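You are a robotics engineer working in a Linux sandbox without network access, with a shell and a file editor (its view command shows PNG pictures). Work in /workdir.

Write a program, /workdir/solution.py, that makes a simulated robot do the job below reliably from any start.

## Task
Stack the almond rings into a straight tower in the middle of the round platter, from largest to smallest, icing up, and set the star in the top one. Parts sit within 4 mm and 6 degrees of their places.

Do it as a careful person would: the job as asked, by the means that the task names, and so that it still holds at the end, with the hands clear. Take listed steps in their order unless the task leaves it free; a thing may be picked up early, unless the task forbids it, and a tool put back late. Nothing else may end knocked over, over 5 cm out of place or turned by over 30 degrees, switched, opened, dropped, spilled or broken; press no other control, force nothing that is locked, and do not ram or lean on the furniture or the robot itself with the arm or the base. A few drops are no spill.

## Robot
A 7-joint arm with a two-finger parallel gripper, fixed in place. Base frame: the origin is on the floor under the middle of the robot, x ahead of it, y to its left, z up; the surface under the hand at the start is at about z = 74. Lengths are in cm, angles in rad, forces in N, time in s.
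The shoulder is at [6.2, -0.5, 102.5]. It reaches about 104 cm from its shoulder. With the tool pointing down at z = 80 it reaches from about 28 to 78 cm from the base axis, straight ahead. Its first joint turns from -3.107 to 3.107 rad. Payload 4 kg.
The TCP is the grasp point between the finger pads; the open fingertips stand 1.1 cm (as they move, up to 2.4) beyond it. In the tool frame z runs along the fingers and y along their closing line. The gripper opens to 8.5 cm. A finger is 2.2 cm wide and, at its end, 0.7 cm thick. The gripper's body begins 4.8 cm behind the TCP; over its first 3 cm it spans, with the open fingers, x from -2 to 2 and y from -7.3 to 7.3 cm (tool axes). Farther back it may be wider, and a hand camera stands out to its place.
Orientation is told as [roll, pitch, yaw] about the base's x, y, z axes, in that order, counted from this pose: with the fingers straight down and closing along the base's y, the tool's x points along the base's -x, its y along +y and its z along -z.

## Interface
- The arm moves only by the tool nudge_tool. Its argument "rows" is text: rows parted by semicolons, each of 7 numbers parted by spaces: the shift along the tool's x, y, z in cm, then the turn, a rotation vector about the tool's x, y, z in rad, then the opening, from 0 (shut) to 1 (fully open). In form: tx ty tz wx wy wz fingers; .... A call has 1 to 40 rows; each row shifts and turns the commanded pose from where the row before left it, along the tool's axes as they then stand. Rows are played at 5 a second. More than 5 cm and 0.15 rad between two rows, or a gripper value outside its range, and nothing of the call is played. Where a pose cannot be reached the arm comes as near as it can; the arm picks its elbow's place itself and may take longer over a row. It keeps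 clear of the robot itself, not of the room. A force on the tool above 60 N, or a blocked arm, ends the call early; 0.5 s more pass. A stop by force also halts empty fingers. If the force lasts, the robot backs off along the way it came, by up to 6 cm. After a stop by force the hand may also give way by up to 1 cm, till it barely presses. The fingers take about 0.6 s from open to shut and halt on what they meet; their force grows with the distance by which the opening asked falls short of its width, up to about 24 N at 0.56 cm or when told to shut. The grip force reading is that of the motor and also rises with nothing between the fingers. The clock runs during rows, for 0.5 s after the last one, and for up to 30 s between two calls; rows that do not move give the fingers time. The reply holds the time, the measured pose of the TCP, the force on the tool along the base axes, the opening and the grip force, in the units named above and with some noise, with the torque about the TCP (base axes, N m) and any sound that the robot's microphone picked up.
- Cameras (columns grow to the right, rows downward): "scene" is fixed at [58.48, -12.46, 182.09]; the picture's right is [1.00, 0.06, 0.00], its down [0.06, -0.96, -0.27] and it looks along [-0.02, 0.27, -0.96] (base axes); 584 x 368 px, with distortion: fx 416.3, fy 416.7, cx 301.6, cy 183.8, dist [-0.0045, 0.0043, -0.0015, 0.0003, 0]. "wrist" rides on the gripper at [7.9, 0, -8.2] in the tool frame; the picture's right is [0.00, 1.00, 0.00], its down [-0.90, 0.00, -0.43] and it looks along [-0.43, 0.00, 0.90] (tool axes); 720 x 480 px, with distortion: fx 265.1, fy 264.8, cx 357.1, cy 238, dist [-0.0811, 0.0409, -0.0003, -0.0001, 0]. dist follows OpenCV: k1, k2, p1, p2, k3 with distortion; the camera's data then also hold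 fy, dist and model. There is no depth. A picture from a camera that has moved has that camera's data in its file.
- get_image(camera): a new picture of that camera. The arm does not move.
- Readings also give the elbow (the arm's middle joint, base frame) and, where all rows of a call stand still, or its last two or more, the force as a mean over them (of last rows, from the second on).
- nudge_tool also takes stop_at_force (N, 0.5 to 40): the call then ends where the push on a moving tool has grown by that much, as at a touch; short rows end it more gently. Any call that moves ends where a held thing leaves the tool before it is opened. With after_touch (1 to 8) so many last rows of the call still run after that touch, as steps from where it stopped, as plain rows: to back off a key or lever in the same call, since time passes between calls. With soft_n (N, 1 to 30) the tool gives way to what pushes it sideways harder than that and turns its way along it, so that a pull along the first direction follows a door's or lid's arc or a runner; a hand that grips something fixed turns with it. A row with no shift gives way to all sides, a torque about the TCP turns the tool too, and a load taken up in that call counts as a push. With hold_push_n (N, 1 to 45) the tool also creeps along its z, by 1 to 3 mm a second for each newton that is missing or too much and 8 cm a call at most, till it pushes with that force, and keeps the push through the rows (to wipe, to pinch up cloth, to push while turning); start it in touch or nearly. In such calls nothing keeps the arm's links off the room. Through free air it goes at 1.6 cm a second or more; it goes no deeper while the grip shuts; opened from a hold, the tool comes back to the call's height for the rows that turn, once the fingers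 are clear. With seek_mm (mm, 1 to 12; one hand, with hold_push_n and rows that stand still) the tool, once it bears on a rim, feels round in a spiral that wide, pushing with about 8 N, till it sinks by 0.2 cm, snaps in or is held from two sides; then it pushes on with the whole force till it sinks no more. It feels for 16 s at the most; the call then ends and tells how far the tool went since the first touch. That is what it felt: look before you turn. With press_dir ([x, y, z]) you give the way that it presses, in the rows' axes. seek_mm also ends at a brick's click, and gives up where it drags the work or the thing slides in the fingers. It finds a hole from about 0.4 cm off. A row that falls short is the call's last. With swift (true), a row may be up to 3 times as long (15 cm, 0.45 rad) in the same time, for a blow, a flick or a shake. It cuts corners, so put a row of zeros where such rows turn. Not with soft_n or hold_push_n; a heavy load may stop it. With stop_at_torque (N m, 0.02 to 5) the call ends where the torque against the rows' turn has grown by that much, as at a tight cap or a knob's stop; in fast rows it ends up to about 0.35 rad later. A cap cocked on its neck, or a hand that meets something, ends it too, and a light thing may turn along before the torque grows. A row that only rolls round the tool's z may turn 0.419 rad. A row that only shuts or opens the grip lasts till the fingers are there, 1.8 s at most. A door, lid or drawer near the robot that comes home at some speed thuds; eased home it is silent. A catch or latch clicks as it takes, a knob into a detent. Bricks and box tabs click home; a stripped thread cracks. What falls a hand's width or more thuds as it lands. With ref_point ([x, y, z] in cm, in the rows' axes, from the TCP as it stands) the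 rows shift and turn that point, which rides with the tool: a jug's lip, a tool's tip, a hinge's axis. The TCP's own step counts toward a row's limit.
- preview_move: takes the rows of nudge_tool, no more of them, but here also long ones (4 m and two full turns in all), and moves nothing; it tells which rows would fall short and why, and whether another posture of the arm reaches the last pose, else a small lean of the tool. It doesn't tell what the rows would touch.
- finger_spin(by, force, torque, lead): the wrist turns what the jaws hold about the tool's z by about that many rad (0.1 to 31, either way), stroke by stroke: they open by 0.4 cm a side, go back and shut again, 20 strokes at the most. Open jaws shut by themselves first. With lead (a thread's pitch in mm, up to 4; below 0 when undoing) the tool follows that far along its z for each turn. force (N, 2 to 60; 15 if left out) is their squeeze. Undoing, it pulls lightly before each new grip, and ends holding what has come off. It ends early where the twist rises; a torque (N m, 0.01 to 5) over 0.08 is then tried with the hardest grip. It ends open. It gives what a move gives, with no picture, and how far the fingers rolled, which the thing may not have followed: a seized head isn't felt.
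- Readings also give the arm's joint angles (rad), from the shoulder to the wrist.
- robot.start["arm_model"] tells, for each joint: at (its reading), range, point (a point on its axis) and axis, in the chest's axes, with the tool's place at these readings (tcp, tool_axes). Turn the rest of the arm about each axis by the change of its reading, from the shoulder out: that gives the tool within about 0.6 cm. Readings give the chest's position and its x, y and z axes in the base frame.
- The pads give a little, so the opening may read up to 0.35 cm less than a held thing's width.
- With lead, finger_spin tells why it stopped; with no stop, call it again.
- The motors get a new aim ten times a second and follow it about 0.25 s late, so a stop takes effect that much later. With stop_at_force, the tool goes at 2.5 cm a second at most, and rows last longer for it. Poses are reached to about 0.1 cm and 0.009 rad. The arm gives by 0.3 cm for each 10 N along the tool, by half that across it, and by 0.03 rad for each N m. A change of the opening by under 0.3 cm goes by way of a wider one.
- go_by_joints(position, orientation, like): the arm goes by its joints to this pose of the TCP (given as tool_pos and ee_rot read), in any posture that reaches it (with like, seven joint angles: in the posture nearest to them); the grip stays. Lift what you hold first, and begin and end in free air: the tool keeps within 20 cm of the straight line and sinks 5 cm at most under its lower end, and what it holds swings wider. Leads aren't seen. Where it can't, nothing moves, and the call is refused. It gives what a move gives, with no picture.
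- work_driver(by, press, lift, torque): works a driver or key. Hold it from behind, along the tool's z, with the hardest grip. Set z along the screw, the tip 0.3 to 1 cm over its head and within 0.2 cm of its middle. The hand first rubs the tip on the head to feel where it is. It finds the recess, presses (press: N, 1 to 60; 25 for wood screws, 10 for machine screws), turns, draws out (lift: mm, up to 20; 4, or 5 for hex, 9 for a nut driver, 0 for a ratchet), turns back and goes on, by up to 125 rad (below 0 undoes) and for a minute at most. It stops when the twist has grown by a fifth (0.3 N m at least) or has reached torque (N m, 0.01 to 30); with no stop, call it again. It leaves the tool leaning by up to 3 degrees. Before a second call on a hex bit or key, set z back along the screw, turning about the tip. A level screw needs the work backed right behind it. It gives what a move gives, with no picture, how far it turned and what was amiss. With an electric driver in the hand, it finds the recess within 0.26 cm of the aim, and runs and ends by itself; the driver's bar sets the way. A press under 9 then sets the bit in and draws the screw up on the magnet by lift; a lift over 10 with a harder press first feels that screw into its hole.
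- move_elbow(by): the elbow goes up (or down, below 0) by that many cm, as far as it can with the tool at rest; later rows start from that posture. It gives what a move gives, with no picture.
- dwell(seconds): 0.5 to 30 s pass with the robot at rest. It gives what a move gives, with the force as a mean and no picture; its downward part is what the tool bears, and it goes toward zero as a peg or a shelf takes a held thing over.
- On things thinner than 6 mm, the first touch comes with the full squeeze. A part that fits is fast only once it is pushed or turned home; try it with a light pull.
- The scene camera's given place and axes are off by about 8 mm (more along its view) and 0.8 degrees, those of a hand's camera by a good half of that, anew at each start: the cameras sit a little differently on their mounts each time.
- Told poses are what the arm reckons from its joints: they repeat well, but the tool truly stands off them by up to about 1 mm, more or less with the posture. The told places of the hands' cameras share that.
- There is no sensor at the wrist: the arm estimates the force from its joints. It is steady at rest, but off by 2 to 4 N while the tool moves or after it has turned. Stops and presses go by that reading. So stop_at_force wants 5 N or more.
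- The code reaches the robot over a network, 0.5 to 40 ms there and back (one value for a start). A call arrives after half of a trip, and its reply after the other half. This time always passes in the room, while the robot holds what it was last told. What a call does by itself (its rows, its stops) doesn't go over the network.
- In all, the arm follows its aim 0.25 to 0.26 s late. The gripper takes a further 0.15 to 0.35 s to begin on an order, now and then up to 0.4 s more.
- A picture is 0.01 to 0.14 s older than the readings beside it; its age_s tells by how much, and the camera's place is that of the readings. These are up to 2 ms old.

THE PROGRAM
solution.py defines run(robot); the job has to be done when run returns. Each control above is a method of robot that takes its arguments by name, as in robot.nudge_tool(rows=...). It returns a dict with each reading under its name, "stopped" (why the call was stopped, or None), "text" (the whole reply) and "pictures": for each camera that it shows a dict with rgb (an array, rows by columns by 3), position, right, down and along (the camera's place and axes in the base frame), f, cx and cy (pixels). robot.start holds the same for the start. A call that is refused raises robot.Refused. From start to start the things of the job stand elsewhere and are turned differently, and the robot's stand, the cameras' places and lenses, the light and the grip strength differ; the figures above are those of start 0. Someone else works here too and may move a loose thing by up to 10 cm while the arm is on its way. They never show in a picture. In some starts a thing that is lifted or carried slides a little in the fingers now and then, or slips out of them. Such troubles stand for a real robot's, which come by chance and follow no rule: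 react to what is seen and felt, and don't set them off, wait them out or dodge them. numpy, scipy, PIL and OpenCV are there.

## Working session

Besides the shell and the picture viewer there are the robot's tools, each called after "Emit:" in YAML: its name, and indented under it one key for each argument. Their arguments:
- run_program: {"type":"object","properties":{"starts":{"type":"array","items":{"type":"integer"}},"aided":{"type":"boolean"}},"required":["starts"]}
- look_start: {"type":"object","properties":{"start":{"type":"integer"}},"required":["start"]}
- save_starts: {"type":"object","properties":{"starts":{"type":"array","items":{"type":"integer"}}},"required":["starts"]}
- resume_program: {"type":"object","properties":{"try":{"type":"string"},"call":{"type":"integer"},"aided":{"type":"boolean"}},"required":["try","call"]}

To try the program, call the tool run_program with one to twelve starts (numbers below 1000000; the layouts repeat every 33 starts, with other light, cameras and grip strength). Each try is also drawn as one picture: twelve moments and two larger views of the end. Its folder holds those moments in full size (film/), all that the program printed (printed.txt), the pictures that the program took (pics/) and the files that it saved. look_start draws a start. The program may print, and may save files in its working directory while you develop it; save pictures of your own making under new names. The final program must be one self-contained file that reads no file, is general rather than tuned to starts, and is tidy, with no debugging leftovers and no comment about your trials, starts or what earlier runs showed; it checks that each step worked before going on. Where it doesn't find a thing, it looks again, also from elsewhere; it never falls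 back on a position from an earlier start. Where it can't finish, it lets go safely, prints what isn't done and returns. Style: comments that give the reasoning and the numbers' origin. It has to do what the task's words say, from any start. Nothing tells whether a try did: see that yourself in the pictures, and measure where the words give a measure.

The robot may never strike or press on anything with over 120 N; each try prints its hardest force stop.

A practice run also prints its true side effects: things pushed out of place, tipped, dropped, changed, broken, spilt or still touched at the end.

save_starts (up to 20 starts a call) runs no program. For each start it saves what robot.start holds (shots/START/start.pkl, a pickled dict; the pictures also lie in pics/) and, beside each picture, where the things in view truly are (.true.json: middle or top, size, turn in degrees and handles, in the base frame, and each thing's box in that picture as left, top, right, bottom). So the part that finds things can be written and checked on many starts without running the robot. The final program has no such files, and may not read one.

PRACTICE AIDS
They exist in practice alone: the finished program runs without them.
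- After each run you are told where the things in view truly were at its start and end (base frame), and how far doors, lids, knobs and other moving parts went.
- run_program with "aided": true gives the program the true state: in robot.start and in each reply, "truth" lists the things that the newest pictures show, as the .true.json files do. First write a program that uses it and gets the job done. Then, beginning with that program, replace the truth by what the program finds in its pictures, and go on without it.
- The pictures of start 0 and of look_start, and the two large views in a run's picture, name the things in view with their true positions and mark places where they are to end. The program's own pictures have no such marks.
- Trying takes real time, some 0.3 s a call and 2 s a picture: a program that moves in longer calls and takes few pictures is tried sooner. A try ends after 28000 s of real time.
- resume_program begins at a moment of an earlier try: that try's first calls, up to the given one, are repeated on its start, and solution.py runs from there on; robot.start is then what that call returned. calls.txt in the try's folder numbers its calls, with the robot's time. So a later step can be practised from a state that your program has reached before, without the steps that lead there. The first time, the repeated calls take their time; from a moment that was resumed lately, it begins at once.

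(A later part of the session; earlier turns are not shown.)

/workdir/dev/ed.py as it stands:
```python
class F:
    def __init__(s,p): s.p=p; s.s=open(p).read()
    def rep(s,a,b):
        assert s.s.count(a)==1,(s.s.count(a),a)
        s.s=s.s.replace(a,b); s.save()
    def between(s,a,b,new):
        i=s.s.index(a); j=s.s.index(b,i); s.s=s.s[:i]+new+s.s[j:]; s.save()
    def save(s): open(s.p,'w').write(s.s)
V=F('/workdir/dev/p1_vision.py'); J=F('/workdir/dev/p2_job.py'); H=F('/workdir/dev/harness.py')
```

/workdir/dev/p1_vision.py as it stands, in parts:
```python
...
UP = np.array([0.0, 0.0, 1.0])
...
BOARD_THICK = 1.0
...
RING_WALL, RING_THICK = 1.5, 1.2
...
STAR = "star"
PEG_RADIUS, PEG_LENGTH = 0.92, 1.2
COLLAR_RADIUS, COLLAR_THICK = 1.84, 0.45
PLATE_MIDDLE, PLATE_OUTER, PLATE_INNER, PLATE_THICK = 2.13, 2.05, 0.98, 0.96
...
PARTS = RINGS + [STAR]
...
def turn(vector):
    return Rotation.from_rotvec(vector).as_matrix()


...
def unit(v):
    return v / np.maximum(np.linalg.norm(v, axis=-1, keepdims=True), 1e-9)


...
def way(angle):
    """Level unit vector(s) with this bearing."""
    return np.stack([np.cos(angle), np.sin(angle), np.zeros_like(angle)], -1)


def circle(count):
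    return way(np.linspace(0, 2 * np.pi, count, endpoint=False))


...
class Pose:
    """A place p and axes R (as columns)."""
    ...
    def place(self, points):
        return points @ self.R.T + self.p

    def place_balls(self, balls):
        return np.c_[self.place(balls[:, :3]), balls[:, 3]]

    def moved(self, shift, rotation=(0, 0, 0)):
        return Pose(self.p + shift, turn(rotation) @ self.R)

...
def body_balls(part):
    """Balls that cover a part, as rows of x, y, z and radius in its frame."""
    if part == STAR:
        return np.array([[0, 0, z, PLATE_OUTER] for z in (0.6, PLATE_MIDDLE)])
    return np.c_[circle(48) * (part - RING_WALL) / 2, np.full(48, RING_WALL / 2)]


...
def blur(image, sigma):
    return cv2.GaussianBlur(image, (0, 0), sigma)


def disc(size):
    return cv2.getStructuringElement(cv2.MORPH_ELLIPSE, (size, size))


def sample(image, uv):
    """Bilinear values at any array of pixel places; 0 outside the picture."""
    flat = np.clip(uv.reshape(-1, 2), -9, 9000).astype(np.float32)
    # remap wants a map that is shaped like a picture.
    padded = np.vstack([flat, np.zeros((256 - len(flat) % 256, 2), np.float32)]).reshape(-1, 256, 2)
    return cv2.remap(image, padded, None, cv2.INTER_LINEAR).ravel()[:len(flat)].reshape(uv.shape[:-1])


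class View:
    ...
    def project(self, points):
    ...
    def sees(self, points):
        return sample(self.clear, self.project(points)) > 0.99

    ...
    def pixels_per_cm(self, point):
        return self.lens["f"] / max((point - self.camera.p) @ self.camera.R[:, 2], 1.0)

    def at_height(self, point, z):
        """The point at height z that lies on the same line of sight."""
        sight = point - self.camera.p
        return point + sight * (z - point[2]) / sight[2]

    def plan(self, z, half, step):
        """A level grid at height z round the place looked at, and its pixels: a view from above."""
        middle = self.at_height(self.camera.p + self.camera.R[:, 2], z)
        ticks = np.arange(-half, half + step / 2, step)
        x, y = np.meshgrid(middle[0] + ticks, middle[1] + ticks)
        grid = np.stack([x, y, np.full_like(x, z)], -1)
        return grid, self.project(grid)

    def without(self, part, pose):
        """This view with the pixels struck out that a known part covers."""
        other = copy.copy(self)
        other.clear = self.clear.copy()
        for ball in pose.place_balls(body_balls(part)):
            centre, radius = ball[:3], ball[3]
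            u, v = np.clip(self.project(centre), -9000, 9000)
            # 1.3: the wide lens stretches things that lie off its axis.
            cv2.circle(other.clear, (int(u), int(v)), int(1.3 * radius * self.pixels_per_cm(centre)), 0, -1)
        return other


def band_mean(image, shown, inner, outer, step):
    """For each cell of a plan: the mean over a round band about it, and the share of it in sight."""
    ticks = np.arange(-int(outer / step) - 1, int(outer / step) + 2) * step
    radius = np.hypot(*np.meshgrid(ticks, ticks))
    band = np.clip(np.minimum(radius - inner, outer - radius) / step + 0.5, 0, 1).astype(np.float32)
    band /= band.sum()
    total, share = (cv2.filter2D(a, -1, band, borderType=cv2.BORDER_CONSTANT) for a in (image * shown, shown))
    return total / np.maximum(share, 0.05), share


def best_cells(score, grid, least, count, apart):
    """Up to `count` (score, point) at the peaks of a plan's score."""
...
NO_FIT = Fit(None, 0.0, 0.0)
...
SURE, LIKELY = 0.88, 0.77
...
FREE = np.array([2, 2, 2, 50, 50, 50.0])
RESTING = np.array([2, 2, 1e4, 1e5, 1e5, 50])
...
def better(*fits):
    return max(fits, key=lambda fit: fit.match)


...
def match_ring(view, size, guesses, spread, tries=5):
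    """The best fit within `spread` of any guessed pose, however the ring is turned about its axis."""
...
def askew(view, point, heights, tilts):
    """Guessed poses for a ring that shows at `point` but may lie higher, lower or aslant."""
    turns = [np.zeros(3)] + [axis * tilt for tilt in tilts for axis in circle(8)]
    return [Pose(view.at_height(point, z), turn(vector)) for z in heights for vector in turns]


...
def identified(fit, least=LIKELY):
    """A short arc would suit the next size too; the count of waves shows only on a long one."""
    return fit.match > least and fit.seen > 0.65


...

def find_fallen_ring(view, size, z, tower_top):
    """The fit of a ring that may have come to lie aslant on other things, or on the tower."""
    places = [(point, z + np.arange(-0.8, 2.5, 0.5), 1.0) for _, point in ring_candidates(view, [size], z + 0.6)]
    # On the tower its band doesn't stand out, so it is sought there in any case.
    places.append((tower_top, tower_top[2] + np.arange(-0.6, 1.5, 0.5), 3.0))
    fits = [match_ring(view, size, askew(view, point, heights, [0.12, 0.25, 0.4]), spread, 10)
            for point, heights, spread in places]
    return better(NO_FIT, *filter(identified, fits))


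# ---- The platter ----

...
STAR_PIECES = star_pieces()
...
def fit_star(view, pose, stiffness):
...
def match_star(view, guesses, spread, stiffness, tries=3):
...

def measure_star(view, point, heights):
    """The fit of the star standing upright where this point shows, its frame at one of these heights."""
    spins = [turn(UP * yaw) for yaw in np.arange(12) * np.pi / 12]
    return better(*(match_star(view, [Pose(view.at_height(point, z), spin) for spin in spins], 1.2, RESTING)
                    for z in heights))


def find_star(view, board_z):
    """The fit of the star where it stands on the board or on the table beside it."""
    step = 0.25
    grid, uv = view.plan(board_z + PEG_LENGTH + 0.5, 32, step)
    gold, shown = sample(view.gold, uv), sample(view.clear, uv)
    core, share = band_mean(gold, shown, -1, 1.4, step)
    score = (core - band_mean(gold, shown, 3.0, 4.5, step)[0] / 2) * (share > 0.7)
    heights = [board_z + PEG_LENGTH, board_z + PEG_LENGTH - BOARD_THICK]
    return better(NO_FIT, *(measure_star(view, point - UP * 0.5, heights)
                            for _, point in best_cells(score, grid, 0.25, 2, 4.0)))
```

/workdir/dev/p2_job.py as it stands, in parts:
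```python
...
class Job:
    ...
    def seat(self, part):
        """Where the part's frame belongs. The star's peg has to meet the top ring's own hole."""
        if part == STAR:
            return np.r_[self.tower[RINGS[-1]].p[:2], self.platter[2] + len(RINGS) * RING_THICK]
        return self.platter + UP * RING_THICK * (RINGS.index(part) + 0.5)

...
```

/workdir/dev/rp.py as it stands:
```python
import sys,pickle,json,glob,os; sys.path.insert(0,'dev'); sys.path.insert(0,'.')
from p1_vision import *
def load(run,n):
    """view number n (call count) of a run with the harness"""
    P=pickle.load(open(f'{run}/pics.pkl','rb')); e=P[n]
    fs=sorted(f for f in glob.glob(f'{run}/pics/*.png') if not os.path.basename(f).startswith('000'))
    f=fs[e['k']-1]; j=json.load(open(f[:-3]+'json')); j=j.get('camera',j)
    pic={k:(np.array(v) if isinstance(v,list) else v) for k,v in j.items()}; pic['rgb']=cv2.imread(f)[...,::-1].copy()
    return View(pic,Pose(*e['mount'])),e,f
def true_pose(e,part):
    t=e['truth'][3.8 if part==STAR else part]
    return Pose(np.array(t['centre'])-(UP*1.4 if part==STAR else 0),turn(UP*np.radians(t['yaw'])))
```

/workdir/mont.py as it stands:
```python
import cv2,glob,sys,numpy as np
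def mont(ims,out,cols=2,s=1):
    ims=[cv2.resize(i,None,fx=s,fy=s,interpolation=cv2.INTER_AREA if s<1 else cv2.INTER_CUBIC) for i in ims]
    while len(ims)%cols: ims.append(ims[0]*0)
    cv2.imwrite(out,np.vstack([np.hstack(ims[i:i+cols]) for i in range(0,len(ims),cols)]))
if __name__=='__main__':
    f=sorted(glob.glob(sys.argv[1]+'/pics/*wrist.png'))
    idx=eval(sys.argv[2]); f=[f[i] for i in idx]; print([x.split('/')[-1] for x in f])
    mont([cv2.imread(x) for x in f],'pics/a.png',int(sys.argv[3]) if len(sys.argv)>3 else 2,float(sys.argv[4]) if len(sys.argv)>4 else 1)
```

```bash
cd /workdir; for s in 35 36 37 39 40 42; do echo == $s; grep -h "^DROP\|^joints\|REFUSED" runs/009_start$s/log.txt | cut -c1-150; done; python3 - <<'E'
import sys; sys.path.insert(0,'/workdir/dev')
from rp import *
from mont import mont
ims=[]
for s,d in ((35,5.8),(36,9.8),(37,8.2),(39,8.2),(40,9.8),(42,5.8)):
    run=f'runs/009_start{s}'; P=pickle.load(open(run+'/pics.pkl','rb')); best=None
    for n in sorted(P)[-16:]:
        v,e,f=load(run,n); c=np.array(e['truth'][d]['centre']); uv=v.project(c); sc=v.sees(c+circle(12)*4).mean()-np.linalg.norm(uv-[357,200])/600
        if best is None or sc>best[0]: best=(sc,f,uv,n)
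    u,w=np.clip(best[2].astype(int),[150,120],[570,360]); ims.append(cv2.imread(best[1])[w-120:w+120,u-150:u+150]); print(s,best[3],e['truth'][d])
mont(ims,'pics/a.png',3,1.3)
E
```

```text
== 35
joints [2.1, -0.7, 1.4, 1.7, 0.7, 1.6, 2.4] -> [-0.0, 0.2, 0.0, 1.5, 0.0, 1.4, -0.0] 7.7 None
DROP 10.6 k 0 14 at r30 z8 -> r34.1 z75.6 tilt 0
DROP 9.8 k 1 9 at r10 z11 -> r14.6 z75.6 tilt 0
DROP 9.0 k 8 10 at r4 z14 -> r0.4 z85.2 tilt 0
DROP 8.2 k 7 9 at r3 z15 -> r0.3 z86.4 tilt 0
DROP 7.4 k 4 15 at r23 z10 -> r24.3 z75.6 tilt 0
DROP 6.6 k 9 11 at r0 z17 -> r0.1 z88.8 tilt 0
DROP 5.8 k 9 14 at r2 z18 -> r12.6 z75.6 tilt 180
== 36
joints [0.2, 0.3, 0.6, 1.6, -0.2, 1.3, -2.7] -> [-0.2, 0.2, 0.0, 1.5, -0.0, 1.4, 0.0] 8.6 None
DROP 10.6 k 12 14 at r5 z12 -> r0.2 z82.8 tilt 0
DROP 9.8 k 4 9 at r1 z12 -> r7.7 z79.5 tilt 62
== 37
joints [0.0, 0.4, 0.7, 1.4, -0.2, 1.4, -2.5] -> [-0.4, 0.2, 0.1, 1.5, -0.0, 1.4, 0.0] 8.0 None
DROP 10.6 k 9 13 at r4 z12 -> r1.9 z82.8 tilt 0
DROP 9.8 k 6 9 at r4 z13 -> r0.2 z84.0 tilt 0
DROP 9.0 k 1 10 at r15 z9 -> r19.4 z75.6 tilt 0
DROP 8.2 k 4 8 at r4 z15 -> r13.9 z75.6 tilt 180
== 39
joints [0.1, 0.3, -0.5, 1.4, 0.1, 1.5, 2.6] -> [0.4, 0.2, -0.0, 1.5, 0.0, 1.4, 0.0] 8.1 None
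DROP 10.6 k 7 13 at r1 z11 -> r8.4 z79.3 tilt 50
DROP 9.8 k 3 9 at r3 z12 -> r11.4 z77.4 tilt 22
DROP 9.0 k 6 10 at r3 z14 -> r2.2 z85.2 tilt 0
DROP 8.2 k 4 8 at r4 z15 -> r6.0 z83.9 tilt 78
== 40
joints [1.1, 0.3, -0.1, 1.4, 0.0, 1.5, 2.0] -> [1.1, 0.2, 0.0, 1.5, -0.0, 1.4, 0.0] 6.5 None
DROP 10.6 k 4 14 at r16 z8 -> r25.0 z76.3 tilt 8
DROP 9.8 k 4 9 at r1 z12 -> r6.3 z80.9 tilt 66
== 42
joints [0.8, 0.3, -0.0, 1.4, 0.0, 1.4, 2.3] -> [0.8, 0.2, -0.0, 1.5, -0.0, 1.4, 0.0] 7.3 None
DROP 10.6 k 12 14 at r5 z12 -> r0.3 z82.8 tilt 0
DROP 9.8 k 3 9 at r4 z12 -> r11.4 z76.8 tilt 15
DROP 9.0 k 8 10 at r4 z14 -> r0.3 z85.2 tilt 0
DROP 8.2 k 1 8 at r13 z13 -> r14.4 z75.6 tilt 0
DROP 7.4 k 3 15 at r26 z9 -> r29.0 z75.6 tilt 0
DROP 6.6 k 3 11 at r13 z14 -> r14.3 z75.6 tilt 0
DROP 5.8 k 8 14 at r5 z17 -> r14.5 z75.6 tilt 180
35 310 {'name': 'almond ring', 'centre': [49.0, 26.6, 75.6], 'size': [5.8, 5.8, 1.2], 'yaw': 65.0, 'tilt': 180, 'foot_top_z': [75.0, 76.2]}
36 135 {'name': 'almond ring', 'centre': [64.3, 29.1, 79.5], 'size': [9.8, 9.8, 1.2], 'yaw': 177.0, 'tilt': 62, 'foot_top_z': [73.9, 85.0]}
37 242 {'name': 'almond ring', 'centre': [36.9, -16.6, 75.6], 'size': [8.2, 8.2, 1.2], 'yaw': -79.0, 'tilt': 180, 'foot_top_z': [75.0, 76.2]}
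39 218 {'name': 'almond ring', 'centre': [46.8, 35.7, 83.9], 'size': [8.2, 8.2, 1.2], 'yaw': -58.0, 'tilt': 78, 'foot_top_z': [78.7, 89.0]}
40 149 {'name': 'almond ring', 'centre': [51.6, 36.0, 80.9], 'size': [9.8, 9.8, 1.2], 'yaw': -146.0, 'tilt': 66, 'foot_top_z': [74.3, 87.4]}
42 291 {'name': 'almond ring', 'centre': [68.8, 15.6, 75.6], 'size': [5.8, 5.8, 1.2], 'yaw': 27.0, 'tilt': 180, 'foot_top_z': [75.0, 76.2]}
```

View /workdir/pics/a.png

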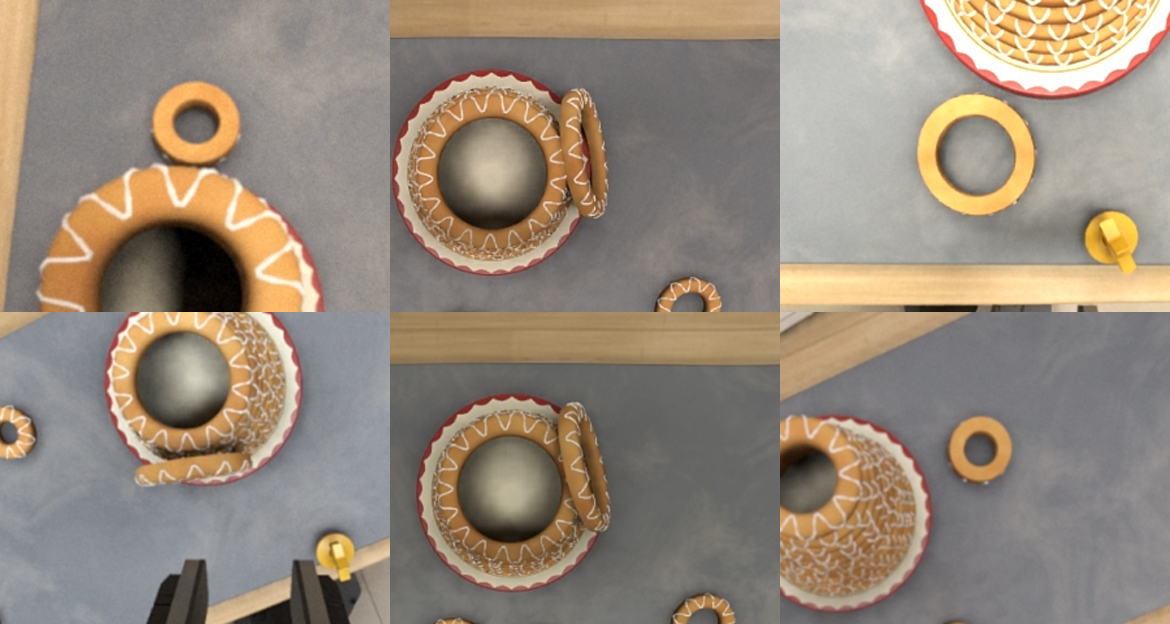

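```bash
cd /workdir; python3 - <<'E'
import sys; sys.path.insert(0,'/workdir/dev')
from ed import *
# ---------------- vision ----------------
V.between("def find_fallen_ring(","# ---- The platter ----",'''def find_ring_on_tower(view, size, seat):
    """The fit of a ring that fell on the tower, flat or tipped into it. No band stands out there."""
    fit = match_ring(view, size, [Pose(seat)], 3.0)
    if not identified(fit):
        fit = match_ring(view, size, askew(view, seat, seat[2] + np.array([-0.4, 0.2, 0.8]), [0.12, 0.25, 0.4]), 2.4, 10)
    return fit


class Bands:
    """Narrow bands of dough in several views, from which all known parts are struck out.

    They show a fallen ring however it lies, also on edge or with its icing down.
    """

    def __init__(self, views, size, z):
        self.views, self.size, self.z = views, size, z
        self.maps = []
        for view in views:
            scale = view.pixels_per_cm(view.looks_at(z))
            dough = np.maximum(cv2.morphologyEx(view.orange, cv2.MORPH_CLOSE, disc(7)), 0) * view.clear
            band = cv2.morphologyEx(dough, cv2.MORPH_TOPHAT, disc(int(2.5 * RING_WALL * scale) | 1))
            # A ring stands out by 0.15 on wood and by more on the board. The map runs from -0.5 on
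            # bare ground to 0.5 along a band's middle, and is 0 where nothing can be told.
            self.maps.append(blur((np.minimum(band / 0.17, 1) - 0.5) * view.clear, 0.3 * scale))

    def support(self, centres, normals):
        """The maps' values round rings with these middles and axes: (view, ring, point)."""
        first = unit(np.cross(normals, [1.0, 0.01, 0.0]))
        plane = np.stack([first, np.cross(normals, first)], 1)
        points = centres[:, None] + circle(32)[:, :2] @ plane * (self.size - RING_WALL) / 2
        return np.array([sample(values, view.project(points)) for view, values in zip(self.views, self.maps)])

    def bear_out(self, pose):
        values = self.support(pose.p[None], pose.R[None, :, 2])
        return np.mean(values > 0.1) > 0.25 and np.mean(values < -0.1) < 0.08

    def trace(self, ceiling):
        """The pose of a ring below the ceiling that runs along the bands, or None. Its z is either side."""
        rng, radius = np.random.default_rng(0), (self.size - RING_WALL) / 2
        low = self.views[0].looks_at(self.z) - [24, 24, BOARD_THICK]
        points = rng.uniform(low, [low[0] + 48, low[1] + 48, ceiling], (400000, 3))
        values = np.array([sample(values, view.project(points)) for view, values in zip(self.views, self.maps)])
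        points = points[(values.max(0) > 0.3) & (values.min(0) > -0.1)]
        if not len(points):
            return None
        # Draw rings at random through these points, then again and again near the best of them.
        normals = unit(rng.normal(size=(60000, 3)) + UP * rng.uniform(0, 4, (60000, 1)))
        centres = rng.choice(points, len(normals)) + radius * unit(np.cross(normals, rng.normal(size=normals.shape)))
        for spread in 0.6 * 0.7 ** np.arange(9):
            above_board = centres[:, 2] - radius * np.hypot(*normals.T[:2]) - self.z
            # It can't be under the table, and of two equal fits the one that rests is meant.
            score = (self.support(centres, normals).mean((0, 2)) - (above_board < -BOARD_THICK - 0.3)
                     - 0.004 * np.abs(above_board))
            best = np.tile(np.argsort(-score)[:150], 30)
            pose = Pose(centres[best[0]], turn(unit(np.cross(UP, normals[best[0]])) * np.arccos(normals[best[0], 2])))
            centres = centres[best] + rng.normal(0, spread, (len(best), 3))
            normals = unit(normals[best] + rng.normal(0, spread / radius, (len(best), 3)))
        return pose if self.bear_out(pose) else None


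def settle_side(views, size, pose):
    """A traced ring's pose with z on its iced side, or None if the views don't tell."""
    sides = [pose, pose * Pose(R=turn([np.pi, 0, 0]))]
    facing = [(view, side) for view in views for side in sides if unit(view.camera.p - side.p) @ side.R[:, 2] > 0.3]
    fits = [match_ring(view, size, [side.moved(0, way(k) * 0.07 * (k > 0)) for k in range(7)], 0.6)
            for view, side in facing]
    iced = better(NO_FIT, *(fit for fit in fits if fit.seen > 0.4))
    if iced.match > LIKELY:
        return iced.pose
    for view, side in facing:
        face = side.place(circle(200) * (size - RING_WALL) / 2 + UP * RING_THICK / 2)
        face = face[view.sees(face)]
        # Icing would cover a quarter of this circle or more.
        if len(face) > 100 and np.mean(sample(view.icing, view.project(face)) > 0.06) < 0.07:
            return side * Pose(R=turn([np.pi, 0, 0]))
    return None


''')
V.rep('''    def plan(self, z, half, step):
        """A level grid at height z round the place looked at, and its pixels: a view from above."""
        middle = self.at_height(self.camera.p + self.camera.R[:, 2], z)
''','''    def looks_at(self, z):
        return self.at_height(self.camera.p + self.camera.R[:, 2], z)

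    def plan(self, z, half, step):
        """A level grid at height z round the place looked at, and its pixels: a view from above."""
        middle = self.looks_at(z)
''')
V.between("    def without(self, part, pose):","def band_mean(",'''    def without(self, balls):
        """This view with the pixels struck out that these balls cover."""
        other = copy.copy(self)
        other.clear = self.clear.copy()
        for ball, (u, v) in zip(balls, np.clip(self.project(balls[:, :3]), -9000, 9000)):
            # 1.3: the wide lens stretches things that lie off its axis.
            cv2.circle(other.clear, (int(u), int(v)), int(1.3 * ball[3] * self.pixels_per_cm(ball[:3])), 0, -1)
        return other


''')
V.between("def measure_star(","def find_star(",'''def measure_star(view, point, floors, maybe_fallen=False):
    """The fit of the star where its collar shows at this point, standing on one of these floors or fallen."""
    spins = [turn(UP * yaw) for yaw in np.arange(12) * np.pi / 12]
    fit = better(*(match_star(view, [Pose(view.at_height(point, z + PEG_LENGTH), spin) for spin in spins], 1.2, RESTING)
                   for z in floors))
    if maybe_fallen and fit.match < LIKELY:
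        # It lies on peg and collar (0.92 rad from upright), on collar and points (1.9), or on other things.
        middle = view.at_height(point, np.median(floors) + COLLAR_RADIUS)
        guesses = [Pose(middle, turn(axis * tilt) @ spin) * Pose(-UP * 0.8)
                   for tilt in (0.45, 0.92, 1.45, 1.9) for axis in circle(16) for spin in spins[::3]]
        fallen = match_star(view, guesses, 1.4, FREE, 20)
        fit = better(fit, fit_star(view, fallen.pose, FREE)) if fallen.pose else fit
    return fit


''')
V.s=V.s[:V.s.index("def find_star(")]+'''def find_star(view, floors, maybe_fallen=False):
    """The best fit of the star at the most golden spots of the view."""
    step = 0.25
    grid, uv = view.plan(np.median(floors) + PEG_LENGTH + 0.5, 32, step)
    gold, shown = sample(view.gold, uv), sample(view.clear, uv)
    core, share = band_mean(gold, shown, -1, 1.4, step)
    score = (core - band_mean(gold, shown, 3.0, 4.5, step)[0] / 2) * (share > 0.7)
    return better(NO_FIT, *(measure_star(view, point - UP * 0.5, floors, maybe_fallen)
                            for _, point in best_cells(score, grid, 0.22, 2, 4.0)))
'''; V.save()
V.rep('''        return np.array([[0, 0, z, PLATE_OUTER] for z in (0.6, PLATE_MIDDLE)])
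    return np.c_[circle(48) * (part - RING_WALL) / 2, np.full(48, RING_WALL / 2)]
''','''        return np.array([[0, 0, z, PLATE_OUTER] for z in (PLATE_OUTER - PEG_LENGTH, PLATE_MIDDLE)])
    return np.c_[circle(48) * (part - RING_WALL) / 2, np.full(48, RING_WALL / 2)]


def underside(part, pose):
    """The height of a part's lowest point."""
    if part == STAR:
        return pose.place(np.vstack(STAR_PIECES))[:, 2].min()
    return pose.p[2] - (part - RING_THICK) / 2 * np.sin(pose.tilt()) - RING_THICK / 2
''')
E
cat > dev/t9.py <<'E'
from rp import *
import p1_vision as V, time
for s,d in ((35,5.8),(36,9.8),(37,8.2),(39,8.2),(40,9.8),(42,5.8)):
    run=f'runs/009_start{s}'; P=pickle.load(open(run+'/pics.pkl','rb')); ns=sorted(P)[-16:]; vs=[]
    for n in ns:
        v,e,f=load(run,n); T=e['truth']; c=np.array(T[d]['centre'])
        known=np.vstack([true_pose(e,p).place_balls(body_balls(p)) for p in PARTS if p!=d and (3.8 if p==STAR else p) in T])
        if v.sees(c+circle(12)*d/2).mean()>.7 and np.linalg.norm(v.looks_at(75.6)-c)<20: vs.append(v.without(known))
    print(s,d,c,T[d]['tilt'],len(vs))
    for use in [[v] for v in vs[:3]]+[vs[:3]]:
        t=time.process_time(); B=Bands(use,d,75.6); p=B.trace(92)
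        if p is None: print('   none'); continue
        val=B.support(p.p[None],p.R[None,:,2]); q=settle_side(use,d,p)
        print('  ',len(use),(p.p-c).round(2),'tilt %.0f'%np.degrees(p.tilt()),'pos %.2f neg %.2f'%(np.mean(val>.1),np.mean(val<-.1)),q and ((q.p-c).round(2),round(np.degrees(q.tilt()))),'%.1fs'%(time.process_time()-t))
E
python3 dev/t9.py
```

```text
35 5.8 [49.  26.6 75.6] 180 6
   1 [-26.7   -1.12   1.49] tilt 44 pos 1.00 neg 0.00 None 0.8s
   1 [-28.2    0.86   1.58] tilt 47 pos 1.00 neg 0.00 None 0.5s
   1 [0.06 0.12 0.16] tilt 4 pos 1.00 neg 0.00 (array([0.06, 0.12, 0.16]), 176) 0.6s
   3 [0.   0.03 0.33] tilt 9 pos 1.00 neg 0.00 (array([0.  , 0.03, 0.33]), 171) 1.8s
36 9.8 [64.3 29.1 79.5] 62 4
   1 [ 0.17 -0.17 -0.27] tilt 61 pos 1.00 neg 0.00 None 0.6s
   1 [-26.32  -2.27  -0.97] tilt 45 pos 1.00 neg 0.00 None 0.7s
   1 [-0.08 -0.55 -1.17] tilt 76 pos 1.00 neg 0.00 None 0.5s
   3 [ 0.23 -0.92 -1.14] tilt 66 pos 0.71 neg 0.05 None 1.3s
37 8.2 [ 36.9 -16.6  75.6] 180 3
   1 [ 0.27 -0.06  0.57] tilt 10 pos 1.00 neg 0.00 (array([ 0.27, -0.06,  0.57]), 170) 1.0s
   1 [ 0.05 -0.08  0.03] tilt 0 pos 1.00 neg 0.00 (array([ 0.05, -0.08,  0.03]), 180) 0.7s
   1 [ 0.07 -0.06  0.24] tilt 4 pos 1.00 neg 0.00 (array([ 0.07, -0.06,  0.24]), 176) 0.6s
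   3 [ 0.14 -0.03  0.21] tilt 4 pos 1.00 neg 0.00 (array([ 0.14, -0.03,  0.21]), 176) 1.4s
39 8.2 [46.8 35.7 83.9] 78 3
   1 [-16.09  -1.52  -6.17] tilt 40 pos 1.00 neg 0.00 None 0.5s
   1 [-1.67 -0.3  -5.1 ] tilt 73 pos 1.00 neg 0.00 None 0.4s
   1 [-1.94  1.34 -5.02] tilt 79 pos 1.00 neg 0.00 None 0.5s
   3 [-0.53  0.02 -0.73] tilt 102 pos 0.84 neg 0.00 None 1.0s
40 9.8 [51.6 36.  80.9] 66 5
   1 [ 0.75 -0.91 -1.56] tilt 65 pos 1.00 neg 0.00 None 0.5s
   1 [ 0.42 -0.79 -1.32] tilt 74 pos 1.00 neg 0.00 None 0.5s
   1 [-20.31 -10.9   -2.37] tilt 59 pos 1.00 neg 0.00 None 0.4s
   3 [ 0.88 -0.16 -1.46] tilt 71 pos 1.00 neg 0.00 None 1.2s
42 5.8 [68.8 15.6 75.6] 180 5
   1 [ 0.17 -0.25  0.05] tilt 1 pos 1.00 neg 0.00 (array([ 0.17, -0.25,  0.05]), 179) 0.7s
   1 [-11.66  27.02   1.88] tilt 61 pos 1.00 neg 0.00 None 0.5s
   1 [ 0.23 -0.16  0.06] tilt 2 pos 1.00 neg 0.00 (array([ 0.23, -0.16,  0.06]), 178) 0.5s
   3 [ 0.18 -0.22  0.07] tilt 2 pos 1.00 neg 0.00 (array([ 0.18, -0.22,  0.07]), 178) 1.3s
```

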